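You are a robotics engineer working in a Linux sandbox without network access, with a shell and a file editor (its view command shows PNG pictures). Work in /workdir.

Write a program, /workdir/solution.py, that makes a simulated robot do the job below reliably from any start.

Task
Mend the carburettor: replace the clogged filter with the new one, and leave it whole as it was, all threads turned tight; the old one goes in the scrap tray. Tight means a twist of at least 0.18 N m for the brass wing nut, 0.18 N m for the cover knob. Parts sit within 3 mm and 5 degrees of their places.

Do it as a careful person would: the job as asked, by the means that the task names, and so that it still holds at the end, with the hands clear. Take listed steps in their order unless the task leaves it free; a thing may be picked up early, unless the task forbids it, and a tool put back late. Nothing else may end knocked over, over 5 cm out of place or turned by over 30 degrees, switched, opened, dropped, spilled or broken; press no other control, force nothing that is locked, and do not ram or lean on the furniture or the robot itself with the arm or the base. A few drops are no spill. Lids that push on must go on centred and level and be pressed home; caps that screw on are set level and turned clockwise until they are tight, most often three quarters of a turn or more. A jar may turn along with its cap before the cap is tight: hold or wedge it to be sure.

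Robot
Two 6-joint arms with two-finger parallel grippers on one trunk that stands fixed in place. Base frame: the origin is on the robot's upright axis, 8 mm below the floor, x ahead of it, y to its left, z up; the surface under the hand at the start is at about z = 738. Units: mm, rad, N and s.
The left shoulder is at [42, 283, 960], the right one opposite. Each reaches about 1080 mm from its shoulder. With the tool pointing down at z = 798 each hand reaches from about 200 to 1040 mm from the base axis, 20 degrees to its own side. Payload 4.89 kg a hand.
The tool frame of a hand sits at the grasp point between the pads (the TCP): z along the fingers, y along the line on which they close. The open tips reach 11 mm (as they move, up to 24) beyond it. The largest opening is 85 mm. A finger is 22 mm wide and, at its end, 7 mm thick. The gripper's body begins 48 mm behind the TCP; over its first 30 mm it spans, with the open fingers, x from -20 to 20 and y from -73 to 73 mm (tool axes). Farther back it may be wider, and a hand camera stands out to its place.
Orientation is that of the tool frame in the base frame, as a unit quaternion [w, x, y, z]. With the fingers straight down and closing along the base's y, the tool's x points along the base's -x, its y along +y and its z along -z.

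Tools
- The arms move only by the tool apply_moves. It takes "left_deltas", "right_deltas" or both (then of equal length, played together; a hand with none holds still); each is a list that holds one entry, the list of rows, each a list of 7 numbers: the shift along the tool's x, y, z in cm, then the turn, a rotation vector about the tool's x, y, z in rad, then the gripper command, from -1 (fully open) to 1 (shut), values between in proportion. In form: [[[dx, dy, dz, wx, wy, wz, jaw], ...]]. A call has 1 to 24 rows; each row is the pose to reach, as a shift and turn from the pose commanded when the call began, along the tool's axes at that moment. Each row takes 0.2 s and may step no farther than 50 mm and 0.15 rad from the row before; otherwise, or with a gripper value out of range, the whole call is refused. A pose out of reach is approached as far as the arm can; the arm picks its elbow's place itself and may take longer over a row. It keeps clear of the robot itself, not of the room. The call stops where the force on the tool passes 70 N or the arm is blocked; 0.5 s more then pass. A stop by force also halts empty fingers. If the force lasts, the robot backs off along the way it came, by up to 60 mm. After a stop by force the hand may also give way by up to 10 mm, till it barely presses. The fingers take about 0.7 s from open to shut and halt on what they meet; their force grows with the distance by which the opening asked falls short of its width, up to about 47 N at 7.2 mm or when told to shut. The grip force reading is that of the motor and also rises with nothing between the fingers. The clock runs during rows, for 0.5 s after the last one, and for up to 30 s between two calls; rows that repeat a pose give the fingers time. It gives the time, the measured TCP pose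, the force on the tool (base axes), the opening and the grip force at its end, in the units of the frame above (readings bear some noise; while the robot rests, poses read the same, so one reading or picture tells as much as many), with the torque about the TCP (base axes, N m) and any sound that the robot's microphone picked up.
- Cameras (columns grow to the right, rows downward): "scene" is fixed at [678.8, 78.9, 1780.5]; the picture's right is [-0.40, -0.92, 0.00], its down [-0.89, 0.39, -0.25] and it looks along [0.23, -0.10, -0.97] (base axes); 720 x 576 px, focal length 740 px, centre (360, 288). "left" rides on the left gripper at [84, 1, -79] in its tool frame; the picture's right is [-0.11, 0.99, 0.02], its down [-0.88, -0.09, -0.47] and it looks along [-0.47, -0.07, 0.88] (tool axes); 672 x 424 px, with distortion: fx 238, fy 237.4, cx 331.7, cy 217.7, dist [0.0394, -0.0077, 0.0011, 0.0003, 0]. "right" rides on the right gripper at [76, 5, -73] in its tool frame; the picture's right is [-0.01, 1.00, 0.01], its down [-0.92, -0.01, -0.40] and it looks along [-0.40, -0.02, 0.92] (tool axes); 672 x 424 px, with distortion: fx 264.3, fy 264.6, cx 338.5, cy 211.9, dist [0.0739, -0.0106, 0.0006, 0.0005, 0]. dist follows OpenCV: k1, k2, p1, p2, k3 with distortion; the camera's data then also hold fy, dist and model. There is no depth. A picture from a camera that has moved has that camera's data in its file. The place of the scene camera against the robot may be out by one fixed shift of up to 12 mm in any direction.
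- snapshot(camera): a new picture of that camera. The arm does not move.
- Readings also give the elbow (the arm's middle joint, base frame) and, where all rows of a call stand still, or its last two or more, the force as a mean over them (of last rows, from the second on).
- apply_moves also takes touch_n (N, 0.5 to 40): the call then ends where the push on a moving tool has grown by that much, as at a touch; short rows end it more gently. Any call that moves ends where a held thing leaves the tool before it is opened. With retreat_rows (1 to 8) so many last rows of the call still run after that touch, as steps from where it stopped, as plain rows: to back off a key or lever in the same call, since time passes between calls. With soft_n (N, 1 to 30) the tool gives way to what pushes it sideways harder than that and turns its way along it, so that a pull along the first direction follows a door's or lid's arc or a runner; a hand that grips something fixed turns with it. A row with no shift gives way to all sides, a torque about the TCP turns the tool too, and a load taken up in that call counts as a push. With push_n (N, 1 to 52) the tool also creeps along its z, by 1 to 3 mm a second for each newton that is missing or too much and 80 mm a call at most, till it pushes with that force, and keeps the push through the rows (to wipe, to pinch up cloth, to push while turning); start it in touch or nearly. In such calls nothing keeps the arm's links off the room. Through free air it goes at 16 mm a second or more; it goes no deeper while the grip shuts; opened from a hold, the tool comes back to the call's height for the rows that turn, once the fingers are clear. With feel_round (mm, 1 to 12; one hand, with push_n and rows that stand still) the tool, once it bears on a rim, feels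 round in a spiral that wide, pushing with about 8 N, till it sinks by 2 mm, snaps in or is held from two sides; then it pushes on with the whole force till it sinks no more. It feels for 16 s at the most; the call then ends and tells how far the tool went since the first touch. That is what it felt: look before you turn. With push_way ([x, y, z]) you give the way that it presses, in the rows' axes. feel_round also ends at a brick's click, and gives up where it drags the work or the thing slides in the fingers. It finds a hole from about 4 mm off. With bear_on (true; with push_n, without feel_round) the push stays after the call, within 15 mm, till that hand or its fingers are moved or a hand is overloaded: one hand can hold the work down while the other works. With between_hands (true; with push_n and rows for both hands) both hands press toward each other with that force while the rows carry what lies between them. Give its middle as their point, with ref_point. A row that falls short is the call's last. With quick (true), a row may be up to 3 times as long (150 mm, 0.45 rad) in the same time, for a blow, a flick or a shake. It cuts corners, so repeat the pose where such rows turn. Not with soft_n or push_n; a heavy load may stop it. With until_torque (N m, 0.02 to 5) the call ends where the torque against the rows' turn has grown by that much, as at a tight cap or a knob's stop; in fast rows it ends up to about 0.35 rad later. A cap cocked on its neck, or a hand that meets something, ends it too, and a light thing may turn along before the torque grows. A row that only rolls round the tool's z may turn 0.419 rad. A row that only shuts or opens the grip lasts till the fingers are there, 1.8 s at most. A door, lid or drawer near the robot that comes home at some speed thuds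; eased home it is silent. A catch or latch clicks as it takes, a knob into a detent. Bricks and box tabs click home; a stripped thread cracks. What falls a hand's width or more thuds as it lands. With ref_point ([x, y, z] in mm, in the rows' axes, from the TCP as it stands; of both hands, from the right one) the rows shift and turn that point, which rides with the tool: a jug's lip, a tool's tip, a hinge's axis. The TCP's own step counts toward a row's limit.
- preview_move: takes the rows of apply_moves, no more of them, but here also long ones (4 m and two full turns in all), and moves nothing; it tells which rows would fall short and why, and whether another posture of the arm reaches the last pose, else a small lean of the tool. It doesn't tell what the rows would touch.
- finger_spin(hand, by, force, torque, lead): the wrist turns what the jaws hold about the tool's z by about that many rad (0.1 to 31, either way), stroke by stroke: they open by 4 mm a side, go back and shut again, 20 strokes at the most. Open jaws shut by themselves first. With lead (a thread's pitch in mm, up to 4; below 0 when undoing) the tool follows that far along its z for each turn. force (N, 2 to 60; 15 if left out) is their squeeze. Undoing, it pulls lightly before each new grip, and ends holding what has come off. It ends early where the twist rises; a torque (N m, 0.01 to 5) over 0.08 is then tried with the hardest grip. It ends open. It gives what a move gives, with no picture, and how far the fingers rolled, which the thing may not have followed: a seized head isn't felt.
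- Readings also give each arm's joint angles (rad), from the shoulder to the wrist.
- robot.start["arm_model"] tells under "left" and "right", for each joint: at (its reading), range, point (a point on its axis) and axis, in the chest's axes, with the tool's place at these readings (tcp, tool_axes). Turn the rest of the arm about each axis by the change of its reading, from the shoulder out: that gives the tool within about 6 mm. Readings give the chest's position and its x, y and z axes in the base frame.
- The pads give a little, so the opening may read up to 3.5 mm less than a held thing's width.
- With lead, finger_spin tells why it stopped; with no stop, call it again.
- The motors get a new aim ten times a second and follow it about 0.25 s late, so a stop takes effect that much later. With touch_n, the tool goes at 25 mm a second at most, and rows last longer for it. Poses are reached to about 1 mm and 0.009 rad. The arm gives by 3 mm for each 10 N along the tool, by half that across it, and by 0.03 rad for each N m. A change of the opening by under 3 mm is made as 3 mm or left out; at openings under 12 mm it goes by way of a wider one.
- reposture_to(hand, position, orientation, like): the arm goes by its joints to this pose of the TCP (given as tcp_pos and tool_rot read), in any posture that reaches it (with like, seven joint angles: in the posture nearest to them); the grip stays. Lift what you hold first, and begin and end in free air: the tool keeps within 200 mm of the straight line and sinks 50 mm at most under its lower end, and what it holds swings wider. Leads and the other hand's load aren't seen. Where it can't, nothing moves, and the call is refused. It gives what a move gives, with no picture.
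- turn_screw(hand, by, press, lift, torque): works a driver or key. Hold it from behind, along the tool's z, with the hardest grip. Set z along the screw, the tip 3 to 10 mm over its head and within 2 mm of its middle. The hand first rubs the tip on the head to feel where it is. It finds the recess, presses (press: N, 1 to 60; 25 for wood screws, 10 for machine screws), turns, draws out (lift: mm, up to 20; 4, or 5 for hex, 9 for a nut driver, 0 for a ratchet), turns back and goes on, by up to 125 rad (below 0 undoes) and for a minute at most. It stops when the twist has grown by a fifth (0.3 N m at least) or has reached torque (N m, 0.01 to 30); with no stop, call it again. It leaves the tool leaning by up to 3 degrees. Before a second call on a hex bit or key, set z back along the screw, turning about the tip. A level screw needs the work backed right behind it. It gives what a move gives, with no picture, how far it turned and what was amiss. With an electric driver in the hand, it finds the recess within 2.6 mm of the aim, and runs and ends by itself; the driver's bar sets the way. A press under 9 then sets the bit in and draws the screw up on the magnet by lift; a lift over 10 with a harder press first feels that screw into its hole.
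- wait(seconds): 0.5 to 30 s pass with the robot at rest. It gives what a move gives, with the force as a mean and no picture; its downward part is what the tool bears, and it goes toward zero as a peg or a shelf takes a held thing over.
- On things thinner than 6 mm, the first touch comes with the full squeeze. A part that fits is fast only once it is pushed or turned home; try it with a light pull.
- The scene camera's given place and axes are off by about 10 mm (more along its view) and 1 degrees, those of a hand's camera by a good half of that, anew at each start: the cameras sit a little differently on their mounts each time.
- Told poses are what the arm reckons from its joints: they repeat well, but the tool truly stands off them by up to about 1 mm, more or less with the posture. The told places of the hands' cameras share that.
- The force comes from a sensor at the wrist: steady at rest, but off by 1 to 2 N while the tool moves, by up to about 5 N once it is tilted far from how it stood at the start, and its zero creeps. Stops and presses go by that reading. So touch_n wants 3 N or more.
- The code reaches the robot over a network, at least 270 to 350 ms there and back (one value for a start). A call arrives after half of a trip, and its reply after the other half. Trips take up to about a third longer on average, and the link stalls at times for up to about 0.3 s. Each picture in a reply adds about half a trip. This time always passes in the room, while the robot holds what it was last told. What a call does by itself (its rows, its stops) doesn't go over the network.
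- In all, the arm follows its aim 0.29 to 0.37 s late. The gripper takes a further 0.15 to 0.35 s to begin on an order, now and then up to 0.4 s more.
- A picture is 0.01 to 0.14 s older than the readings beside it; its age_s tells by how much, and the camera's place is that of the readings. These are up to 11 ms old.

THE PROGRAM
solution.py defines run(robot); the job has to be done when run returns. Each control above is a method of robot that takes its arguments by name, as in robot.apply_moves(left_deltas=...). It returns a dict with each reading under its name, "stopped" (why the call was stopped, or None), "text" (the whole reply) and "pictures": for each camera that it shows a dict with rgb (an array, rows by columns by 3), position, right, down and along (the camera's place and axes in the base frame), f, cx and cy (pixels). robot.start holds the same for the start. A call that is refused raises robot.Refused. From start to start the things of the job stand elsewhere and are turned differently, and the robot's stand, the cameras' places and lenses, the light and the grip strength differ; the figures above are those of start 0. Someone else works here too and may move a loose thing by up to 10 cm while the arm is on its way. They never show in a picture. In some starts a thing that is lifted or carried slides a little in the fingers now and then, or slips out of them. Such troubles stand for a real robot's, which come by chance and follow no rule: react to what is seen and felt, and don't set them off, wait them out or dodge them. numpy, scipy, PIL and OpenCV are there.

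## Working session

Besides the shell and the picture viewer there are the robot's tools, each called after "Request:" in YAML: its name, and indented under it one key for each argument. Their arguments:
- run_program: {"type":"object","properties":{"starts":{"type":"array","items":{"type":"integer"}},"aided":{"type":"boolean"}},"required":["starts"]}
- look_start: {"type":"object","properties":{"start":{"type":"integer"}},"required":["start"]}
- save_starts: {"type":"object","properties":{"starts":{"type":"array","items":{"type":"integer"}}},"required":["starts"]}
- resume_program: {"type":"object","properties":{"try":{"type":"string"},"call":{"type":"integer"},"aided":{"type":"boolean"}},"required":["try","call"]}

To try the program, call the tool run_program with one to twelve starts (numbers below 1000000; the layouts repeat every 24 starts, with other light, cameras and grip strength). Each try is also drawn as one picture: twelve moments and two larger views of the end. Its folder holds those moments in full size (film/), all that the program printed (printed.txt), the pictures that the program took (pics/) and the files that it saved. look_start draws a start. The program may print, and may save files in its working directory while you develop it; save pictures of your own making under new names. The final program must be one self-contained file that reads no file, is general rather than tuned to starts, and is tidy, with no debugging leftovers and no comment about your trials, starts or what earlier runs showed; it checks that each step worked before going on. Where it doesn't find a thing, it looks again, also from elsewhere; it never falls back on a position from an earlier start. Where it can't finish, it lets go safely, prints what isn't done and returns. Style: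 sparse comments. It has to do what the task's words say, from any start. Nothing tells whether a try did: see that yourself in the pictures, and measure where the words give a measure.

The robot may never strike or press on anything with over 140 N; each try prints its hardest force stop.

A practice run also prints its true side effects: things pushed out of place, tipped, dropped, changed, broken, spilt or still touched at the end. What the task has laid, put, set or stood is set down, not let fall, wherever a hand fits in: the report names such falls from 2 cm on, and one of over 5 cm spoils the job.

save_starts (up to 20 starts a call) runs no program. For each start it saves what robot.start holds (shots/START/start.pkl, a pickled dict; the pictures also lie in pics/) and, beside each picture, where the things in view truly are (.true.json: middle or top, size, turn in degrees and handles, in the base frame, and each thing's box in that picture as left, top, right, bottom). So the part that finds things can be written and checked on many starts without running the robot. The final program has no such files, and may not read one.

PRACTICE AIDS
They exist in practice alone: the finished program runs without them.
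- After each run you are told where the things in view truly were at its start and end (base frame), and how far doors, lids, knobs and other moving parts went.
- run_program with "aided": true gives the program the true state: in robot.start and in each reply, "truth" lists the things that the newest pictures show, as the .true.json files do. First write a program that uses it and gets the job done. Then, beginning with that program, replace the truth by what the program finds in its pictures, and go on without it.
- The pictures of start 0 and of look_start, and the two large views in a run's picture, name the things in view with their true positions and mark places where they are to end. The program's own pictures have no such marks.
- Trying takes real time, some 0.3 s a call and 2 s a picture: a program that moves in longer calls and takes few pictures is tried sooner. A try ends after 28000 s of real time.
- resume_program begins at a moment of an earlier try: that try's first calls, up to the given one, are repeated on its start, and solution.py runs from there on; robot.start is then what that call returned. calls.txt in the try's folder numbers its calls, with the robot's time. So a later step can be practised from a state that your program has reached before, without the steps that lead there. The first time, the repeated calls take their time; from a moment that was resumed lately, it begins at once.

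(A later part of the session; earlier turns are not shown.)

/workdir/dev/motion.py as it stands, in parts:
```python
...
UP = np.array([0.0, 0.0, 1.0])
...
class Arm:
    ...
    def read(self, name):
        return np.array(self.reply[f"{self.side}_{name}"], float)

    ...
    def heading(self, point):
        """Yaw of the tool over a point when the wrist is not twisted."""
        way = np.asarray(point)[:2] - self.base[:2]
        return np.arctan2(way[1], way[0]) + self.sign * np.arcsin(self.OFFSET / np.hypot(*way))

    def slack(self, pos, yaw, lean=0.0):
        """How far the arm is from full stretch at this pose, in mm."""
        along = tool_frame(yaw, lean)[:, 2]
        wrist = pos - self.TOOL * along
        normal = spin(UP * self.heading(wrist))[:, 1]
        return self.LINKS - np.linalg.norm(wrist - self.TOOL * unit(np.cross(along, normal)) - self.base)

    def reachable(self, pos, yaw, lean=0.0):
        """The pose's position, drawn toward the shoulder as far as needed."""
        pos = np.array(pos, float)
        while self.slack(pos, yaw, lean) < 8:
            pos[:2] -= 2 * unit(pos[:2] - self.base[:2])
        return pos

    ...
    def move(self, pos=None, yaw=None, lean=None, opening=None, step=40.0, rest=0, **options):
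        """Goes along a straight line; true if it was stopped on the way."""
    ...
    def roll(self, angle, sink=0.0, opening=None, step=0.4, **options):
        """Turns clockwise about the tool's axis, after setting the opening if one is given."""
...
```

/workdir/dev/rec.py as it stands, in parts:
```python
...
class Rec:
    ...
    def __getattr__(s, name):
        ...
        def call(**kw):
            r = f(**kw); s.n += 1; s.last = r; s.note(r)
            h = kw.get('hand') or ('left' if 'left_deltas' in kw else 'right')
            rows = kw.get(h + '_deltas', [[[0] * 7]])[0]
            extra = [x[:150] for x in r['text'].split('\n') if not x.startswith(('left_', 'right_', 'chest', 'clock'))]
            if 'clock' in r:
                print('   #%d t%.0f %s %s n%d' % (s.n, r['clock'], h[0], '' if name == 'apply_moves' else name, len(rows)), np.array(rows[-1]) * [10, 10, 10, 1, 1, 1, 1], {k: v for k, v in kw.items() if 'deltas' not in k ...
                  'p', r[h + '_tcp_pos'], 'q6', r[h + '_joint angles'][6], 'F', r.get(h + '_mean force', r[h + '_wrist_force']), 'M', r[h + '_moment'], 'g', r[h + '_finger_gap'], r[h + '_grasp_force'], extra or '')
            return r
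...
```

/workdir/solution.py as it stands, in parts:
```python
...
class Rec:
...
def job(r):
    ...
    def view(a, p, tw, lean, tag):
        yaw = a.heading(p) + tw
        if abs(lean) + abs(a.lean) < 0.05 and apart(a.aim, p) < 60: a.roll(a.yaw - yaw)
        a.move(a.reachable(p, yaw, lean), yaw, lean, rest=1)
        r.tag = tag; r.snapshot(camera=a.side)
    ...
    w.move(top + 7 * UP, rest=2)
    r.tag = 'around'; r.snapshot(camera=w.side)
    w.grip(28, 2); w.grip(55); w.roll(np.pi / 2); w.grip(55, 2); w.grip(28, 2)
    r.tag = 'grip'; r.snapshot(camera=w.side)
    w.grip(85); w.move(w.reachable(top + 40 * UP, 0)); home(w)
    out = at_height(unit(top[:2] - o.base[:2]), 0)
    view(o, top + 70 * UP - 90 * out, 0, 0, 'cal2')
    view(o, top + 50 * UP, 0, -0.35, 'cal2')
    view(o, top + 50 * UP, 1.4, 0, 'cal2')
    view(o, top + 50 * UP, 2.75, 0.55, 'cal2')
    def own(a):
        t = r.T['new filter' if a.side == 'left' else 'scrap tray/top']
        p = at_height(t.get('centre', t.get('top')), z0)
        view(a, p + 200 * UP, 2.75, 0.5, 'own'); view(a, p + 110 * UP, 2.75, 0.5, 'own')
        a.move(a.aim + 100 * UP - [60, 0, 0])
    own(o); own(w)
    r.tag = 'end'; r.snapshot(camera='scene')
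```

```bash
cd /workdir; cut -c1-330 runs/018_start1/printed.txt | sed 's/\["[a-z]* joints allow.*//' | head -50; ls -la runs/018_start1
```

```text
work left [837. 160. 878.]
   #1 t2 r  n6 [  21.24 -233.89   14.67    0.     -0.      0.     -1.  ]  p [519.5, -380.1, 1040.1] q6 -0.213 F [-0.3, 0.0, 0.0] M [0.01, -0.03, -0.01] g 85.3 0.0 
   #2 snap right home (shot 3)
   #3 t5 l  n6 [ -69.85 -152.54   82.6     0.      0.      0.14   -1.  ]  p [751.5, 188.1, 947.4] q6 0.003 F [0.0, -0.1, -0.3] M [0.02, 0.02, 0.01] g 85.3 0.1 
   #4 snap left cal (shot 4)
   #5 t9 l  n13 [-88.47 -16.54  30.     0.     0.     1.42  -1.  ]  p [836.9, 159.7, 917.5] q6 -1.401 F [0.6, -0.2, 0.1] M [0.02, 0.09, 0.0] g 85.3 0.0 
   #6 snap left cal (shot 5)
   #7 t11 l  n4 [ 0.    0.    0.    0.    0.    1.35 -1.  ]  p [836.7, 159.8, 918.3] q6 -2.754 F [-0.4, -0.6, -0.1] M [0.09, -0.06, -0.01] g 85.3 0.1 
   #8 t12 l  n2 [ 0.  0.  0.  0.  0. -0. -1.]  p [837.1, 160.0, 917.8] q6 -2.751 F [-0.77, -0.38, 0.21] M [0.06, -0.08, 0.0] g 85.3 0.0 
   #9 snap left cal (shot 6)
   #10 t15 l  n5 [ 0.    0.    0.    0.    0.45  0.   -1.  ]  p [836.7, 160.1, 917.6] q6 -2.733 F [-0.7, -0.7, -0.7] M [0.09, -0.13, 0.04] g 85.3 0.1 
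   #11 snap left cal (shot 7)
   #12 t17 l  n5 [ 0.    0.    0.   -0.   -0.45 -0.   -1.  ]  p [837.1, 160.2, 918.0] q6 -2.751 F [0.3, -0.7, -0.5] M [0.1, 0.02, 0.0] g 85.3 0.0 
   #13 snap left cal (shot 8)
   #14 t21 l  n14 [ 0.   0.   0.   0.   0.  -5.5 -1. ]  p [836.8, 159.9, 917.9] q6 2.754 F [-0.4, -1.0, -0.2] M [0.13, -0.07, 0.0] g 85.3 0.0 
   #15 t23 l  n2 [ 0.  0.  0.  0.  0.  0. -1.]  p [836.8, 159.8, 918.0] q6 2.751 F [-0.22, -0.94, 0.0] M [0.15, -0.05, -0.01] g 85.3 0.1 
   #16 snap left cal (shot 9)
   #17 t25 l  n4 [ 0.    0.    0.    0.    0.    1.35 -1.  ]  p [836.6, 159.7, 918.0] q6 1.4 F [-0.4, -0.1, 0.4] M [0.02, -0.06, 0.0] g 85.3 0.1 
   #18 t26 l  n2 [ 0.  0.  0.  0.  0. -0. -1.]  p [836.7, 159.8, 918.0] q6 1.405 F [-0.27, -0.18, 0.51] M [0.05, -0.03, -0.01] g 85.3 0.1 
   #19 snap left cal (shot 10)
   #20 t28 l  n4 [ 0.   0.   0.   0.   0.   1.4 -1. ]  p [836.6, 159.7, 917.9] q6 0.0 F [0.0, 0.9, 0.2] M [-0.14, 0.0, 0.0] g 85.3 0.1 
   #21 t30 l  n2 [ 0.  0.  0.  0.  0. -0. -1.]  p [836.7, 159.7, 917.9] q6 0.003 F [0.0, 0.8, 0.21] M [-0.12, -0.02, -0.01] g 85.3 0.0 
   #22 snap left cal (shot 11)
   #23 t32 l  n4 [ 0.    0.    0.    0.   -0.35 -0.   -1.  ]  p [837.4, 160.4, 917.8] q6 0.003 F [-0.3, -0.3, 0.7] M [0.04, -0.01, 0.03] g 85.3 0.0 
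   #24 snap left cal (shot 12)
   #25 t34 l  n5 [ 0.    0.    0.   -0.    0.35  0.    1.  ]  p [836.9, 160.7, 917.8] q6 0.003 F [-0.51, -0.51, 0.05] M [0.03, -0.06, 0.01] g 0.0 60.8 
   #26 t36 l  n1 [0. 0. 8. 0. 0. 0. 1.]  p [836.9, 160.5, 910.1] q6 0.003 F [-0.6, -0.6, 0.6] M [0.08, -0.09, 0.01] g 0.0 60.2 
   #27 t38 l  n9 [ 0.  0. 17.  0.  0.  0.  1.] {'touch_n': 3} p [836.8, 160.5, 901.3] q6 0.003 F [-0.4, -0.2, 1.3] M [0.04, -0.01, 0.01] g 0.0 71.1 
   #28 snap left touch (shot 13)
   #29 t40 l  n1 [ 0.   0.  -8.7  0.   0.   0.   1. ]  p [836.5, 160.4, 909.7] q6 0.003 F [-0.4, -0.8, -0.7] M [0.12, -0.05, -0.01] g 0.0 60.5 
   #30 t41 l  n1 [ 0.    0.    0.    0.    0.    0.   -0.29]  p [836.5, 160.2, 910.0] q6 0.003 F [-0.61, -0.95, -0.6] M [0.13, -0.08, -0.01] g 55.2 0.0 
   #31 t43 l  n3 [ 0.    0.   25.    0.    0.    0.   -0.29]  p [836.4, 160.3, 884.5] q6 0.003 F [-0.15, -0.55, -0.44] M [0.09, -0.04, -0.01] g 55.2 0.0 
   #32 snap left around (shot 14)
   #33 t46 l  n3 [0.   0.   0.   0.   0.   0.   0.34]  p [836.3, 160.2, 884.7] q6 0.003 F [-0.37, -0.74, 0.03] M [0.08, -0.08, -0.03] g 29.5 19.7 
   #34 t47 l  n1 [ 0.    0.    0.    0.    0.    0.   -0.29]  p [836.3, 160.2, 884.7] q6 0.003 F [-0.39, -0.69, -0.07] M [0.09, -0.05, 0.01] g 55.6 0.1 
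   #35 t49 l  n4 [ 0.    0.    0.    0.    0.    1.57 -0.29]  p [837.2, 160.3, 884.9] q6 -1.573 F [-1.2, -0.2, 0.1] M [0.03, -0.17, -0.01] g 55.6 0.1 
   #36 t51 l  n3 [ 0.    0.    0.    0.    0.    0.   -0.29]  p [837.2, 160.3, 884.9] q6 -1.567 F [-1.13, -0.19, 0.17] M [0.02, -0.14, -0.01] g 55.6 0.1 
   #37 t52 l  n3 [0.   0.   0.   0.   0.   0.   0.34]  p [837.0, 160.3, 884.9] q6 -1.567 F [-1.64, -0.01, 0.34] M [0.03, -0.05, -0.04] g 29.5 12.4 
   #38 snap left grip (shot 15)
   #39 t55 l  n1 [ 0.  0.  0.  0.  0.  0. -1.]  p [837.0, 160.3, 885.0] q6 -1.567 F [-1.21, -0.01, 0.09] M [-0.01, -0.14, 0.0] g 85.3 0.0 
   #40 t56 l  n1 [  0.   0. -33.   0.   0.   0.  -1.]  p [837.2, 160.6, 917.4] q6 -1.567 F [-0.9, -0.3, -1.4] M [0.05, -0.11, -0.01] g 85.3 0.0 
   #41 t60 l  n14 [ 167.16 -347.77 -122.     -0.     -0.     -1.73   -1.  ]  p [519.6, 380.3, 1039.9] q6 -0.209 F [0.2, -0.4, -0.6] M [0.07, 0.02, 0.0] g 85.3 0.0 
   #42 t64 r  n15 [-244.88  486.16   92.      0.      0.     -0.49   -1.  ]  p [763.4, 106.4, 948.9] q6 -0.002 F [-0.4, -0.7, -0.1] M [0.1, -0.05, 0.0] g 85.3 0.1 
   #43 snap right cal2 (shot 16)
   #44 t66 r  n4 [-88.95  13.71  20.    -0.    -0.35  -0.01  -1.  ]  p [835.4, 160.5, 928.4] q6 0.0 F [0.3, -1.1, 0.6] M [0.14, 0.07, 0.06] g 85.3 0.1 
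   #45 snap right cal2 (shot 17)
   #46 t69 r  n13 [ 0.    0.    0.   -0.24  0.29 -1.38 -1.  ]  p [834.0, 159.2, 928.4] q6 -0.363 F [0.2, -1.0, 0.5] M [0.12, 0.06, 0.02] g 85.3 0.1 ['right hand out of reach, approached as far as the arm can: row 4 (row 4: joint 3 at its end (1 is at the shoulder); short by 2.0 mm and 0.122 rad)', "right joints allow a turn abou
   #47 snap right cal2 (shot 18)
   #48 t70 r  n22 [-2.37 -1.74  1.07  0.34  0.38 -2.41 -1.  ]  p [832.8, 158.7, 928.5] q6 -0.384 F [0.0, -1.5, 0.5] M [0.17, 0.03, 0.03] g 85.3 0.1 ['right hand out of reach, approached as far as the arm can: row 1 (row 1: joint 3 at its end (1 is at the shoulder); short by 1.0 mm and 0.105 rad)', "right joints allow a turn abou
   #49 snap right cal2 (shot 19)
total 10384
drwxr-xr-x  4 agent agent    4096 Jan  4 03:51 .
drwxr-xr-x 18 agent agent    4096 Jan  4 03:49 ..
-rw-r--r--  1 agent agent    1239 Jan  1  1970 calls.txt
drwxr-xr-x  2 agent agent    4096 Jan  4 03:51 film
-rw-r--r--  1 agent agent 1258130 Jan  1  1970 film.png
drwxr-xr-x  2 agent agent    4096 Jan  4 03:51 pics
-rw-r--r--  1 agent agent    9730 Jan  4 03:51 printed.txt
-rw-r--r--  1 agent agent 9324820 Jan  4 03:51 shots.pkl
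-rw-r--r--  1 agent agent   10168 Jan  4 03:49 solution.py
```

```bash
cd /workdir && sed -i 's/wrist - self.TOOL \* unit(np.cross(along, normal))/wrist - self.WRIST * unit(np.cross(along, normal))/' dev/motion.py solution.py && sed -i "s/('left_', 'right_', 'chest', 'clock')/('left_', 'right_', 'chest', 'clock', 'left joints', 'right joints')/" dev/rec.py solution.py && python - <<'EOF'
s=open('/workdir/solution.py').read()
s=s.replace("""    view(o, top + 50 * UP, 1.4, 0, 'cal2')
    view(o, top + 50 * UP, 2.75, 0.55, 'cal2')""","""    o.move(o.reachable(top + 50 * UP, 0) - 10 * out, lean=0)
    view(o, top + 50 * UP, 1.4, 0, 'cal2')
    o.roll(-1.3)
    view(o, top + 50 * UP, 2.75, 0.55, 'cal2')""")
s=s.replace("view(a, p + 200 * UP, 2.75, 0.5, 'own')","a.move(a.reachable(p + 220 * UP, 0) - [30, 0, 0], a.heading(p) + 2.75, 0.3); view(a, p + 200 * UP, 2.75, 0.5, 'own')")
open('/workdir/solution.py','w').write(s)
EOF
```

```text
(no output)
```

Request:
run_program:
  starts: [2,4,7,8,9,15,16,17,18,19,20,21]
  aided: true

```text
start 2: the program ran to its end; ended at 103 s after 65 calls; force stops 0; side effects: none; picture: runs/019_start2/film.png
truly, at the start (base frame, mm): mower carburettor middle [864.0, 39.0, 795.0], turned -62.0 degrees; new filter middle [767.0, 289.0, 751.0], turned 83.0 degrees; air filter cover middle [864.0, 39.0, 814.0], turned -62.0 degrees; cover knob middle [864.0, 39.0, 862.0], turned -62.0 degrees; scrap tray top [914.0, -271.0, 731.0], turned -91.0 degrees; scrap tray middle [914.0, -271.0, 742.0], turned -91.0 degrees
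truly, at the end (base frame, mm): mower carburettor middle [864.0, 39.0, 795.0], turned -62.0 degrees; new filter middle [767.0, 289.0, 751.0], turned 83.0 degrees; air filter cover middle [864.0, 39.0, 814.0], turned -62.0 degrees; cover knob middle [864.0, 39.0, 862.0], turned -62.0 degrees; scrap tray top [914.0, -271.0, 731.0], turned -91.0 degrees; scrap tray middle [914.0, -271.0, 742.0], turned -91.0 degrees; air cleaner board middle [948.0, 333.0, 731.0], turned -101.0 degrees; air cleaner leaflet middle [1162.0, -55.0, 859.0], turned -98.0 degrees
 0.0] M [0.08, -0.07, 0.0] g 85.3 0.0 
   #43 snap right cal2 (shot 16)
   #44 t70 r  n4 [-88.84  14.43  20.    -0.    -0.35  -0.02  -1.  ]  p [863.9, 39.2, 922.4] q6 -0.002 F [-1.3, 1.2, 0.8] M [-0.17, -0.12, -0.07] g 85.3 0.1 
   #45 snap right cal2 (shot 17)
   #46 t72 r  n3 [ 50.19  -7.82 -18.32   0.     0.35   0.    -1.  ]  p [817.8, 12.6, 921.9] q6 -0.012 F [-0.5, -0.2, 0.2] M [0.03, -0.08, 0.02] g 85.3 0.1 
   #47 t74 r  n4 [ 0.   0.   0.   0.   0.  -1.4 -1. ]  p [817.7, 12.6, 921.4] q6 -1.41 F [0.2, -0.2, 0.0] M [0.03, 0.01, 0.02] g 85.3 0.1 
   #48 t75 r  n2 [-3.11 -9.5   0.    0.    0.   -0.   -1.  ]  p [826.2, 17.9, 921.9] q6 -1.405 F [-0.5, -0.3, 0.3] M [0.06, -0.09, 0.0] g 85.3 0.1 
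   #49 snap right cal2 (shot 18)
   #50 t77 r  n4 [ 0.   0.   0.   0.   0.  -1.3 -1. ]  p [826.0, 17.7, 921.6] q6 -2.707 F [-0.4, 0.0, 0.2] M [0.0, -0.06, 0.02] g 85.3 0.1 
   #51 t80 r  n6 [ 36.64 -24.36   0.     0.01   0.55  -0.05  -1.  ]  p [864.2, 39.1, 921.4] q6 -2.747 F [-0.9, 2.0, 1.1] M [-0.24, 0.02, -0.18] g 85.3 0.0 
   #52 snap right cal2 (shot 19)
   #53 t84 r  n8 [ 35.42 309.59  -8.78  -0.15  -0.25   0.33  -1.  ]  p [884.3, -270.4, 947.5] q6 -2.726 F [-0.3, 1.1, 0.7] M [-0.13, 0.01, -0.06] g 85.3 0.1 
   #54 t86 r  n3 [ 20.77 -10.96  27.36   0.     0.2    0.    -1.  ]  p [914.3, -270.9, 927.4] q6 -2.737 F [-0.3, 1.2, 0.5] M [-0.14, 0.05, -0.11] g 85.3 0.0 
   #55 snap right own (shot 20)
   #56 t88 r  n4 [-43.15   0.    78.98   0.     0.     0.    -1.  ]  p [914.2, -270.8, 837.2] q6 -2.737 F [-0.1, 1.4, 1.0] M [-0.14, 0.1, -0.12] g 85.3 0.1 
   #57 snap right own (shot 21)
   #58 t90 r  n3 [  -1.07   21.92 -114.53    0.      0.      0.     -1.  ]  p [854.3, -271.0, 936.6] q6 -2.731 F [0.0, 1.3, 0.7] M [-0.13, 0.08, -0.13] g 85.3 0.0 
   #59 t96 l  n23 [-217.    -91.     93.      0.41    0.08   -2.73   -1.  ]  p [736.7, 289.4, 946.8] q6 2.723 F [-0.2, 0.5, 0.1] M [-0.09, 0.03, -0.02] g 85.3 0.0 
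   #60 t98 l  n3 [ 20.63 -11.33  27.32   0.     0.2   -0.    -1.  ]  p [766.8, 289.4, 927.1] q6 2.726 F [-0.2, 1.6, 0.2] M [-0.24, 0.08, -0.09] g 85.3 0.1 
   #61 snap left own (shot 22)
   #62 t100 l  n4 [-43.15   0.    78.98   0.     0.     0.    -1.  ]  p [766.4, 289.4, 836.5] q6 2.726 F [0.2, 1.6, 0.5] M [-0.21, 0.15, -0.09] g 85.3 0.1 
   #63 snap left own (shot 23)
   #64 t102 l  n3 [  -0.81   22.66 -114.39    0.      0.      0.     -1.  ]  p [706.3, 289.0, 936.5] q6 2.719 F [0.3, 1.5, -0.1] M [-0.22, 0.1, -0.1] g 85.3 0.1 
   #65 snap scene end (shot 24)

start 4: the program ran to its end; ended at 100 s after 65 calls; force stops 0; side effects: none; picture: runs/019_start4/film.png
truly, at the start (base frame, mm): mower carburettor middle [827.0, 28.0, 802.0], turned -108.0 degrees; new filter middle [885.0, 352.0, 769.0], turned 107.0 degrees; air filter cover middle [827.0, 28.0, 821.0], turned -108.0 degrees; cover knob middle [827.0, 28.0, 867.0], turned -108.0 degrees; scrap tray top [904.0, -209.0, 740.0], turned -103.0 degrees; scrap tray middle [904.0, -209.0, 751.0], turned -103.0 degrees
truly, at the end (base frame, mm): mower carburettor middle [827.0, 28.0, 802.0], turned -108.0 degrees; new filter middle [885.0, 352.0, 769.0], turned 107.0 degrees; air filter cover middle [827.0, 28.0, 821.0], turned -108.0 degrees; cover knob middle [827.0, 28.0, 867.0], turned -108.0 degrees; scrap tray top [904.0, -209.0, 740.0], turned -103.0 degrees; scrap tray middle [904.0, -209.0, 751.0], turned -103.0 degrees; air cleaner board middle [917.0, 363.0, 741.0], turned -49.0 degrees
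-0.1, -0.3, -0.1] M [0.02, -0.04, 0.02] g 85.3 0.1 
   #43 snap right cal2 (shot 16)
   #44 t69 r  n4 [-88.72  15.11  20.    -0.    -0.35  -0.02  -1.  ]  p [826.7, 28.3, 928.1] q6 0.002 F [-0.4, 1.1, -0.1] M [-0.15, -0.05, -0.05] g 85.3 0.1 
   #45 snap right cal2 (shot 17)
   #46 t71 r  n3 [18.57 -3.02 -6.78 -0.    0.35  0.   -1.  ]  p [810.5, 18.2, 926.9] q6 -0.002 F [-0.1, -0.1, -0.1] M [0.01, 0.0, 0.02] g 85.3 0.0 
   #47 t73 r  n4 [ 0.   0.   0.   0.   0.  -1.4 -1. ]  p [810.3, 18.2, 927.0] q6 -1.405 F [0.0, 0.4, 0.0] M [-0.06, -0.01, 0.01] g 85.3 0.2 
   #48 t74 r  n2 [-3.17 -9.49  0.    0.    0.   -0.   -1.  ]  p [818.8, 23.1, 927.0] q6 -1.401 F [-0.2, -0.1, -0.5] M [0.0, -0.05, 0.01] g 85.3 0.1 
   #49 snap right cal2 (shot 18)
   #50 t76 r  n4 [ 0.   0.   0.   0.   0.  -1.3 -1. ]  p [818.8, 23.0, 927.0] q6 -2.698 F [-0.4, 0.4, -0.5] M [-0.06, -0.07, 0.01] g 85.3 0.2 
   #51 t79 r  n6 [ 8.29 -5.59  0.    0.01  0.55 -0.05 -1.  ]  p [827.5, 28.1, 927.8] q6 -2.745 F [-0.5, 1.2, -0.6] M [-0.19, -0.09, -0.09] g 85.3 0.1 
   #52 snap right cal2 (shot 19)
   #53 t82 r  n7 [ 58.13 236.3    1.62  -0.12  -0.25   0.26  -1.  ]  p [874.7, -209.0, 956.5] q6 -2.731 F [-0.1, 0.7, -0.2] M [-0.11, -0.01, -0.02] g 85.3 0.1 
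   #54 t83 r  n3 [21.46 -8.9  27.57 -0.    0.2   0.   -1.  ]  p [904.3, -209.3, 936.6] q6 -2.744 F [-0.4, 0.5, -0.7] M [-0.12, -0.07, -0.02] g 85.3 0.1 
   #55 snap right own (shot 20)
   #56 t86 r  n4 [-43.15   0.    78.98   0.     0.     0.    -1.  ]  p [904.4, -208.9, 846.5] q6 -2.742 F [-0.1, -0.1, 0.2] M [-0.01, 0.02, 0.03] g 85.3 0.1 
   #57 snap right own (shot 21)
   #58 t88 r  n3 [  -2.34   17.8  -115.23    0.      0.      0.     -1.  ]  p [844.7, -208.7, 946.2] q6 -2.731 F [-0.5, 0.8, -0.7] M [-0.14, -0.09, -0.06] g 85.3 0.1 
   #59 t93 l  n23 [-335.    -28.     84.      0.42    0.07   -2.8    -1.  ]  p [854.7, 351.8, 956.1] q6 2.728 F [0.4, 0.3, -1.0] M [-0.07, 0.01, -0.01] g 85.3 0.1 
   #60 t95 l  n3 [21.37 -9.19 27.55  0.    0.2  -0.   -1.  ]  p [884.7, 351.6, 936.2] q6 2.74 F [0.2, 0.7, -1.5] M [-0.16, -0.09, -0.06] g 85.3 0.1 
   #61 snap left own (shot 22)
   #62 t97 l  n4 [-43.15   0.    78.98   0.     0.     0.    -1.  ]  p [884.8, 351.7, 846.1] q6 2.74 F [0.4, 0.5, -1.2] M [-0.1, -0.05, -0.05] g 85.3 0.0 
   #63 snap left own (shot 23)
   #64 t99 l  n3 [  -2.18   18.37 -115.14    0.      0.      0.     -1.  ]  p [824.7, 351.5, 945.2] q6 2.728 F [0.5, 0.5, -1.5] M [-0.1, -0.04, -0.07] g 85.3 0.1 
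   #65 snap scene end (shot 24)

start 7: the program ran to its end; ended at 99 s after 64 calls; force stops 0; side effects: none; picture: runs/019_start7/film.png
truly, at the start (base frame, mm): mower carburettor middle [832.0, 184.0, 798.0], turned -64.0 degrees; new filter middle [746.0, 349.0, 752.0], turned 46.0 degrees; air filter cover middle [832.0, 184.0, 818.0], turned -64.0 degrees; cover knob middle [832.0, 184.0, 869.0], turned -162.0 degrees; scrap tray top [887.0, -90.0, 730.0], turned -72.0 degrees; scrap tray middle [887.0, -90.0, 741.0], turned -72.0 degrees; air cleaner board middle [925.0, 494.0, 731.0], turned -134.0 degrees
truly, at the end (base frame, mm): mower carburettor middle [832.0, 184.0, 798.0], turned -64.0 degrees; new filter middle [746.0, 349.0, 752.0], turned 46.0 degrees; air filter cover middle [832.0, 184.0, 818.0], turned -64.0 degrees; cover knob middle [832.0, 184.0, 869.0], turned -163.0 degrees; scrap tray top [887.0, -90.0, 730.0], turned -72.0 degrees; scrap tray middle [887.0, -90.0, 741.0], turned -72.0 degrees; air cleaner board middle [925.0, 494.0, 731.0], turned -134.0 degrees
05, 0.0] g 84.8 0.2 
   #42 t65 r  n15 [-228.52  498.68   92.      0.      0.     -0.51   -1.  ]  p [748.9, 119.4, 947.8] q6 0.002 F [0.0, -0.1, -0.2] M [0.02, 0.01, 0.01] g 85.2 0.1 
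   #43 snap right cal2 (shot 16)
   #44 t68 r  n4 [-90.95  13.85  20.    -0.    -0.35  -0.01  -1.  ]  p [821.6, 175.4, 928.2] q6 -0.002 F [0.2, 0.8, -0.1] M [-0.11, 0.03, -0.01] g 85.2 0.1 
   #45 snap right cal2 (shot 17)
   #46 t70 r  n3 [ 91.19 -13.4  -33.29   0.     0.35  -0.    -1.  ]  p [744.1, 115.0, 927.8] q6 -0.019 F [0.2, -0.2, -0.6] M [0.02, 0.04, 0.01] g 85.2 0.2 
   #47 t73 r  n13 [-9.91  1.37  0.    0.    0.   -1.4  -1.  ]  p [751.9, 121.2, 928.2] q6 -1.419 F [0.2, 0.0, 0.1] M [0.01, 0.04, 0.01] g 85.2 0.0 
   #48 snap right cal2 (shot 18)
   #49 t76 r  n4 [ 0.   0.   0.   0.   0.  -1.3 -1. ]  p [751.8, 121.1, 928.3] q6 -2.719 F [-0.1, -0.3, 0.3] M [0.04, -0.01, 0.0] g 85.2 0.0 
   #50 t78 r  n6 [ 85.39 -55.79   0.     0.01   0.55  -0.05  -1.  ]  p [832.4, 183.6, 927.6] q6 -2.752 F [0.7, 1.4, 0.0] M [-0.18, 0.08, -0.06] g 85.2 0.1 
   #51 snap right cal2 (shot 19)
   #52 t81 r  n8 [-14.19 278.74 -29.81  -0.12  -0.25   0.27  -1.  ]  p [842.7, -95.7, 946.4] q6 -2.726 F [0.0, 1.3, -0.1] M [-0.17, 0.02, -0.04] g 85.2 0.0 
   #53 t82 r  n3 [ 35.46 -13.13  31.9    0.     0.2   -0.    -1.  ]  p [886.6, -89.4, 926.0] q6 -2.742 F [0.2, 1.3, 0.2] M [-0.17, 0.03, -0.08] g 85.2 0.0 
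   #54 snap right own (shot 20)
   #55 t85 r  n4 [-43.15   0.    78.98   0.     0.     0.    -1.  ]  p [887.9, -90.0, 835.7] q6 -2.744 F [0.6, 1.4, -0.2] M [-0.17, 0.05, -0.06] g 85.2 0.2 
   #56 snap right own (shot 21)
   #57 t87 r  n3 [  -4.01    9.74 -116.14    0.      0.      0.     -1.  ]  p [827.7, -90.6, 935.7] q6 -2.723 F [0.7, 1.6, -0.6] M [-0.21, 0.06, -0.11] g 85.2 0.0 
   #58 t92 l  n23 [-196.    -31.     94.      0.43    0.06   -2.81   -1.  ]  p [715.4, 348.6, 946.1] q6 2.712 F [-1.3, -0.6, 0.0] M [0.08, -0.18, 0.04] g 84.8 0.0 
   #59 t94 l  n3 [21.48 -8.84 27.58  0.    0.2  -0.   -1.  ]  p [746.0, 348.7, 926.2] q6 2.719 F [-1.6, -0.6, -0.3] M [0.04, -0.21, 0.06] g 84.8 0.1 
   #60 snap left own (shot 22)
   #61 t96 l  n4 [-43.15   0.    78.98   0.     0.     0.    -1.  ]  p [746.0, 349.0, 836.0] q6 2.719 F [-2.0, -1.1, -0.2] M [0.12, -0.26, 0.12] g 84.8 0.0 
   #62 snap left own (shot 23)
   #63 t98 l  n3 [  -2.37   17.68 -115.25    0.      0.      0.     -1.  ]  p [686.0, 349.1, 936.3] q6 2.7 F [-1.0, -0.9, -1.5] M [0.08, -0.21, 0.08] g 84.8 0.0 
   #64 snap scene end (shot 24)

start 8: the program ran to its end; ended at 98 s after 65 calls; force stops 0; side effects: none; picture: runs/019_start8/film.png
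truly, at the start (base frame, mm): mower carburettor middle [805.0, 77.0, 813.0], turned -77.0 degrees; new filter middle [895.0, 278.0, 774.0], turned -35.0 degrees; air filter cover middle [805.0, 77.0, 833.0], turned -77.0 degrees; cover knob middle [805.0, 77.0, 886.0], turned 63.0 degrees; scrap tray top [922.0, -118.0, 743.0], turned -66.0 degrees
truly, at the end (base frame, mm): mower carburettor middle [805.0, 77.0, 813.0], turned -77.0 degrees; new filter middle [895.0, 278.0, 774.0], turned -35.0 degrees; air filter cover middle [805.0, 77.0, 833.0], turned -77.0 degrees; cover knob middle [805.0, 77.0, 886.0], turned 62.0 degrees; scrap tray top [922.0, -118.0, 743.0], turned -66.0 degrees; scrap tray middle [922.0, -118.0, 753.0], turned -66.0 degrees; air cleaner board middle [871.0, 362.0, 744.0], turned -82.0 degrees; air cleaner leaflet middle [1208.0, 202.0, 872.0], turned -93.0 degrees
[0.24, -0.01, -0.01] g 85.0 0.0 
   #43 snap right cal2 (shot 16)
   #44 t68 r  n4 [-88.75  14.97  20.    -0.    -0.35  -0.02  -1.  ]  p [804.7, 77.1, 945.1] q6 -0.003 F [-1.2, -1.3, -0.1] M [0.2, -0.15, 0.05] g 85.0 0.0 
   #45 snap right cal2 (shot 17)
   #46 t70 r  n3 [ 29.72  -4.79 -10.85  -0.     0.35  -0.    -1.  ]  p [778.3, 59.7, 945.6] q6 -0.009 F [0.1, -1.4, -0.1] M [0.24, 0.06, 0.0] g 85.0 0.1 
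   #47 t72 r  n4 [ 0.   0.   0.   0.   0.  -1.4 -1. ]  p [778.8, 59.2, 945.1] q6 -1.412 F [0.5, -1.6, -0.9] M [0.24, 0.08, -0.01] g 85.0 0.0 
   #48 t73 r  n2 [-3.16 -9.49  0.    0.    0.    0.   -1.  ]  p [786.8, 65.2, 944.7] q6 -1.405 F [-0.2, -1.2, -0.1] M [0.2, -0.02, 0.0] g 85.0 0.0 
   #49 snap right cal2 (shot 18)
   #50 t75 r  n4 [ 0.   0.   0.   0.   0.  -1.3 -1. ]  p [786.8, 65.1, 945.0] q6 -2.709 F [-0.1, -1.8, -0.6] M [0.28, 0.0, 0.01] g 85.0 0.0 
   #51 t77 r  n6 [ 18.26 -12.27   0.     0.01   0.55  -0.05  -1.  ]  p [805.3, 77.5, 945.6] q6 -2.745 F [-0.9, -2.0, 0.6] M [0.25, -0.09, 0.15] g 85.0 0.0 
   #52 snap right cal2 (shot 19)
   #53 t80 r  n6 [ 38.26 211.44   5.86  -0.1   -0.25   0.23  -1.  ]  p [850.4, -132.4, 960.0] q6 -2.735 F [-0.7, -2.2, -0.2] M [0.31, -0.08, 0.12] g 85.0 0.1 
   #54 t82 r  n3 [ 58.25 -28.59  38.95  -0.     0.2    0.    -1.  ]  p [922.0, -117.6, 939.7] q6 -2.744 F [-1.2, -2.6, 0.4] M [0.36, -0.14, 0.19] g 85.0 0.1 
   #55 snap right own (shot 20)
   #56 t84 r  n4 [-43.15   0.    78.98   0.     0.     0.    -1.  ]  p [922.3, -117.4, 850.0] q6 -2.744 F [-0.3, -2.6, 0.6] M [0.36, -0.01, 0.19] g 85.0 0.0 
   #57 snap right own (shot 21)
   #58 t86 r  n3 [  -3.64   12.03 -115.94    0.      0.      0.     -1.  ]  p [862.4, -117.5, 949.3] q6 -2.726 F [-0.5, -3.1, 0.0] M [0.41, -0.06, 0.21] g 85.0 0.2 
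   #59 t92 l  n23 [-345.   -102.     81.      0.41    0.08   -2.71   -1.  ]  p [864.2, 277.8, 959.1] q6 2.733 F [-1.2, 0.3, 0.3] M [-0.05, -0.17, -0.01] g 85.0 0.0 
   #60 t93 l  n3 [ 20.47 -11.71  27.27  -0.     0.2    0.    -1.  ]  p [894.6, 277.8, 939.2] q6 2.74 F [-0.3, 1.8, -0.3] M [-0.24, -0.07, -0.12] g 85.0 0.1 
   #61 snap left own (shot 22)
   #62 t95 l  n4 [-43.15   0.    78.98   0.     0.     0.    -1.  ]  p [895.1, 277.8, 849.2] q6 2.74 F [0.1, 1.8, 1.1] M [-0.2, 0.07, -0.14] g 85.0 0.0 
   #63 snap left own (shot 23)
   #64 t98 l  n3 [  -0.53   23.43 -114.24    0.      0.      0.     -1.  ]  p [834.8, 277.9, 949.3] q6 2.737 F [-0.2, 1.2, -0.5] M [-0.18, -0.07, -0.09] g 85.0 0.1 
   #65 snap scene end (shot 24)

start 9: the program ran to its end; ended at 102 s after 65 calls; force stops 0; side effects: none; picture: runs/019_start9/film.png
truly, at the start (base frame, mm): mower carburettor middle [808.0, 90.0, 792.0], turned -89.0 degrees; new filter middle [960.0, 319.0, 751.0], turned 173.0 degrees; air filter cover middle [808.0, 90.0, 812.0], turned -89.0 degrees; cover knob middle [808.0, 90.0, 861.0], turned -89.0 degrees; scrap tray top [923.0, -143.0, 727.0], turned -115.0 degrees; scrap tray middle [923.0, -143.0, 737.0], turned -115.0 degrees
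truly, at the end (base frame, mm): mower carburettor middle [808.0, 90.0, 792.0], turned -89.0 degrees; new filter middle [960.0, 319.0, 751.0], turned 173.0 degrees; air filter cover middle [808.0, 90.0, 812.0], turned -89.0 degrees; cover knob middle [808.0, 90.0, 861.0], turned -88.0 degrees; scrap tray top [923.0, -143.0, 727.0], turned -115.0 degrees; scrap tray middle [923.0, -143.0, 737.0], turned -115.0 degrees; air cleaner board middle [967.0, 477.0, 727.0], turned -144.0 degrees; air cleaner leaflet middle [1175.0, 30.0, 855.0], turned -94.0 degrees
M [0.08, -0.15, 0.0] g 85.3 0.1 
   #43 snap right cal2 (shot 16)
   #44 t70 r  n4 [-88.78  14.79  20.    -0.    -0.35  -0.02  -1.  ]  p [807.6, 90.0, 920.4] q6 -0.002 F [-2.6, -1.3, 0.8] M [0.19, -0.35, 0.04] g 85.3 0.0 
   #45 snap right cal2 (shot 17)
   #46 t73 r  n3 [ 31.59  -5.03 -11.53  -0.     0.35   0.    -1.  ]  p [780.1, 71.6, 920.6] q6 -0.007 F [-0.4, 0.0, -0.2] M [0.01, -0.06, -0.01] g 85.3 0.1 
   #47 t74 r  n4 [ 0.   0.   0.   0.   0.  -1.4 -1. ]  p [779.8, 71.4, 920.0] q6 -1.405 F [-0.9, -0.5, 0.0] M [0.06, -0.14, -0.01] g 85.3 0.0 
   #48 t76 r  n2 [-3.14 -9.49  0.    0.    0.    0.   -1.  ]  p [787.9, 76.6, 919.9] q6 -1.401 F [-0.6, -1.1, 0.2] M [0.14, -0.09, -0.01] g 85.3 0.0 
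   #49 snap right cal2 (shot 18)
   #50 t78 r  n4 [ 0.   0.   0.   0.   0.  -1.3 -1. ]  p [787.9, 76.6, 920.1] q6 -2.705 F [-1.0, -0.4, 0.2] M [0.07, -0.14, 0.0] g 85.3 0.1 
   #51 t81 r  n6 [ 19.94 -13.36   0.     0.01   0.55  -0.05  -1.  ]  p [807.6, 89.8, 920.2] q6 -2.751 F [-2.0, -1.9, 0.3] M [0.24, -0.3, 0.18] g 85.3 0.1 
   #52 snap right cal2 (shot 19)
   #53 t84 r  n7 [ 45.86 245.54   2.31  -0.12  -0.25   0.26  -1.  ]  p [862.1, -152.2, 942.1] q6 -2.731 F [-1.1, -0.3, 0.5] M [0.05, -0.18, 0.05] g 85.3 0.1 
   #54 t85 r  n3 [ 48.22 -23.27  35.85   0.     0.2   -0.    -1.  ]  p [922.7, -142.5, 921.9] q6 -2.742 F [-3.3, -1.7, 0.2] M [0.22, -0.47, 0.22] g 85.3 0.1 
   #55 snap right own (shot 20)
   #56 t88 r  n4 [-43.15   0.    78.98   0.     0.     0.    -1.  ]  p [922.7, -142.4, 832.1] q6 -2.742 F [-2.2, -1.4, 0.3] M [0.17, -0.33, 0.19] g 85.3 0.1 
   #57 snap right own (shot 21)
   #58 t90 r  n3 [  -3.33   13.64 -115.77    0.      0.      0.     -1.  ]  p [863.1, -142.6, 931.9] q6 -2.726 F [-1.1, -0.9, -0.1] M [0.11, -0.22, 0.11] g 85.3 0.1 
   #59 t95 l  n23 [-380.19  -57.65   98.      0.42    0.07   -2.76   -1.  ]  p [900.8, 321.9, 942.1] q6 2.724 F [-0.1, 0.3, -1.0] M [-0.07, -0.06, -0.01] g 85.3 0.0 
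   #60 t97 l  n3 [ 48.78 -17.64  36.02   0.     0.2    0.    -1.  ]  p [959.2, 319.3, 921.9] q6 2.74 F [0.3, 0.2, -0.3] M [-0.03, 0.02, 0.0] g 85.3 0.1 
   #61 snap left own (shot 22)
   #62 t99 l  n4 [-43.15   0.    78.98   0.     0.     0.    -1.  ]  p [960.0, 319.4, 831.9] q6 2.74 F [0.2, 0.0, 0.4] M [0.0, 0.05, 0.01] g 85.3 0.0 
   #63 snap left own (shot 23)
   #64 t102 l  n3 [  -1.43   20.85 -114.73    0.      0.      0.     -1.  ]  p [899.9, 319.0, 931.2] q6 2.735 F [0.0, 0.4, -0.6] M [-0.06, -0.02, -0.01] g 85.3 0.0 
   #65 snap scene end (shot 24)

start 15: the program ran to its end; ended at 98 s after 65 calls; force stops 0; side effects: none; picture: runs/019_start15/film.png
truly, at the start (base frame, mm): mower carburettor middle [756.0, -43.0, 807.0], turned -88.0 degrees; new filter middle [848.0, 254.0, 769.0], turned 45.0 degrees; air filter cover middle [756.0, -43.0, 828.0], turned -88.0 degrees; cover knob middle [756.0, -43.0, 880.0], turned -88.0 degrees; scrap tray top [844.0, -298.0, 737.0], turned -62.0 degrees; scrap tray middle [844.0, -298.0, 747.0], turned -62.0 degrees
truly, at the end (base frame, mm): mower carburettor middle [756.0, -43.0, 807.0], turned -88.0 degrees; new filter middle [848.0, 254.0, 769.0], turned 45.0 degrees; air filter cover middle [756.0, -43.0, 828.0], turned -88.0 degrees; cover knob middle [756.0, -43.0, 880.0], turned -88.0 degrees; scrap tray top [844.0, -298.0, 737.0], turned -62.0 degrees; scrap tray middle [844.0, -298.0, 747.0], turned -62.0 degrees; air cleaner board middle [867.0, 238.0, 738.0], turned -115.0 degrees; air cleaner leaflet middle [1136.0, 12.0, 866.0], turned -90.0 degrees
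0.7, 0.2, -0.1] M [-0.03, -0.09, -0.02] g 85.3 0.0 
   #43 snap left cal2 (shot 16)
   #44 t67 l  n4 [-88.54 -16.17  20.     0.    -0.35   0.02  -1.  ]  p [755.2, -43.0, 939.1] q6 0.002 F [0.3, -0.1, -0.7] M [-0.01, 0.02, -0.01] g 85.3 0.1 
   #45 snap left cal2 (shot 17)
   #46 t69 l  n3 [ 9.27  1.6  -3.38 -0.    0.35 -0.   -1.  ]  p [747.5, -37.8, 938.9] q6 -0.002 F [0.2, -0.5, 0.3] M [0.07, 0.02, -0.02] g 85.3 0.1 
   #47 t71 l  n4 [ 0.   0.   0.   0.   0.  -1.4 -1. ]  p [747.4, -37.7, 939.1] q6 1.401 F [0.1, -0.3, 0.0] M [0.02, 0.02, -0.02] g 85.3 0.1 
   #48 t72 l  n2 [ -0.1 -10.    0.    0.    0.   -0.   -1. ]  p [754.9, -43.0, 938.9] q6 1.4 F [-0.4, -0.1, -0.3] M [-0.01, -0.05, -0.01] g 85.3 0.0 
   #49 snap left cal2 (shot 18)
   #50 t75 l  n4 [ 0.   0.   0.   0.   0.  -1.3 -1. ]  p [755.6, -43.5, 938.9] q6 2.705 F [-0.6, -0.1, -0.3] M [0.01, -0.09, 0.0] g 85.3 0.0 
   #51 t77 l  n6 [ 0.    0.    0.    0.01  0.55 -0.05 -1.  ]  p [755.6, -43.6, 938.8] q6 2.742 F [1.1, -0.5, -0.9] M [-0.01, 0.07, -0.04] g 85.3 0.1 
   #52 snap left cal2 (shot 19)
   #53 t80 l  n8 [-141.24 -248.37 -103.02    0.16   -0.25   -0.35   -1.  ]  p [818.1, 254.1, 952.7] q6 2.731 F [0.8, -0.9, -0.6] M [0.1, 0.06, 0.0] g 85.3 0.1 
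   #54 t82 l  n3 [ 20.12 -12.56  27.16   0.     0.2    0.    -1.  ]  p [847.9, 253.3, 932.2] q6 2.738 F [0.5, -0.9, -0.3] M [0.07, 0.04, 0.01] g 85.3 0.1 
   #55 snap left own (shot 20)
   #56 t84 l  n4 [-43.15   0.    78.98   0.     0.     0.    -1.  ]  p [848.0, 253.4, 842.3] q6 2.738 F [1.1, -0.9, -0.3] M [0.09, 0.11, 0.03] g 85.3 0.1 
   #57 snap left own (shot 21)
   #58 t86 l  n3 [   0.13   25.12 -113.88    0.      0.      0.     -1.  ]  p [787.3, 253.0, 943.1] q6 2.737 F [1.2, -1.2, -1.0] M [0.1, 0.08, 0.02] g 85.3 0.0 
   #59 t92 r  n23 [-294.     82.     87.      0.41    0.08   -2.71   -1.  ]  p [813.9, -297.9, 952.5] q6 -2.728 F [0.1, 0.4, 0.4] M [-0.01, -0.02, -0.04] g 85.3 0.0 
   #60 t93 r  n3 [ 20.41 -11.87  27.25  -0.     0.2   -0.    -1.  ]  p [843.8, -298.3, 933.1] q6 -2.733 F [0.5, 0.7, 1.0] M [-0.02, 0.1, -0.07] g 85.3 0.1 
   #61 snap right own (shot 22)
   #62 t95 r  n4 [-43.15   0.    78.98   0.     0.     0.    -1.  ]  p [843.9, -297.7, 842.7] q6 -2.733 F [1.0, 0.9, 0.6] M [-0.07, 0.12, -0.08] g 85.3 0.0 
   #63 snap right own (shot 23)
   #64 t97 r  n3 [  -0.41   23.75 -114.17    0.      0.      0.     -1.  ]  p [783.7, -298.0, 943.0] q6 -2.73 F [1.6, 0.6, 0.2] M [-0.02, 0.17, -0.11] g 85.3 0.0 
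   #65 snap scene end (shot 24)

start 16: the program ran to its end; ended at 94 s after 65 calls; force stops 0; side effects: none; picture: runs/019_start16/film.png
truly, at the start (base frame, mm): mower carburettor middle [828.0, 96.0, 794.0], turned -79.0 degrees; new filter middle [954.0, 346.0, 758.0], turned 131.0 degrees; air filter cover middle [828.0, 96.0, 813.0], turned -79.0 degrees; cover knob middle [828.0, 96.0, 863.0], turned -84.0 degrees; scrap tray top [977.0, -141.0, 728.0], turned -74.0 degrees
truly, at the end (base frame, mm): mower carburettor middle [828.0, 96.0, 794.0], turned -79.0 degrees; new filter middle [954.0, 346.0, 758.0], turned 131.0 degrees; air filter cover middle [828.0, 96.0, 813.0], turned -79.0 degrees; cover knob middle [828.0, 96.0, 863.0], turned -85.0 degrees; scrap tray top [977.0, -141.0, 728.0], turned -74.0 degrees; scrap tray middle [977.0, -141.0, 738.0], turned -74.0 degrees; air cleaner board middle [959.0, 399.0, 728.0], turned -67.0 degrees; air cleaner leaflet middle [1245.0, 69.0, 856.0], turned -86.0 degrees
 -0.9, 0.4] M [0.12, -0.01, 0.0] g 85.1 0.0 
   #43 snap right cal2 (shot 16)
   #44 t64 r  n4 [-88.83  14.44  20.    -0.    -0.35  -0.02  -1.  ]  p [828.2, 95.8, 922.1] q6 0.002 F [0.5, -0.3, -0.3] M [0.03, 0.06, 0.01] g 85.1 0.0 
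   #45 snap right cal2 (shot 17)
   #46 t67 r  n3 [ 50.19  -7.82 -18.32   0.     0.35   0.    -1.  ]  p [784.3, 65.8, 922.1] q6 -0.009 F [1.2, -0.2, 0.5] M [0.04, 0.19, -0.01] g 85.1 0.0 
   #47 t68 r  n4 [ 0.   0.   0.   0.   0.  -1.4 -1. ]  p [784.1, 65.6, 921.7] q6 -1.41 F [0.3, 0.0, 0.2] M [0.01, 0.07, -0.01] g 85.1 0.0 
   #48 t70 r  n2 [-3.11 -9.5   0.    0.    0.   -0.   -1.  ]  p [791.9, 71.9, 922.4] q6 -1.403 F [-0.1, -0.5, 0.4] M [0.06, 0.0, 0.0] g 85.1 0.0 
   #49 snap right cal2 (shot 18)
   #50 t72 r  n4 [ 0.   0.   0.   0.   0.  -1.3 -1. ]  p [791.8, 71.7, 922.2] q6 -2.709 F [0.6, -0.2, -0.2] M [0.03, 0.1, -0.01] g 85.1 0.1 
   #51 t74 r  n6 [ 36.64 -24.37   0.     0.01   0.55  -0.05  -1.  ]  p [828.3, 95.6, 922.5] q6 -2.749 F [0.9, 1.0, 0.5] M [-0.12, 0.16, -0.1] g 85.1 0.0 
   #52 snap right cal2 (shot 19)
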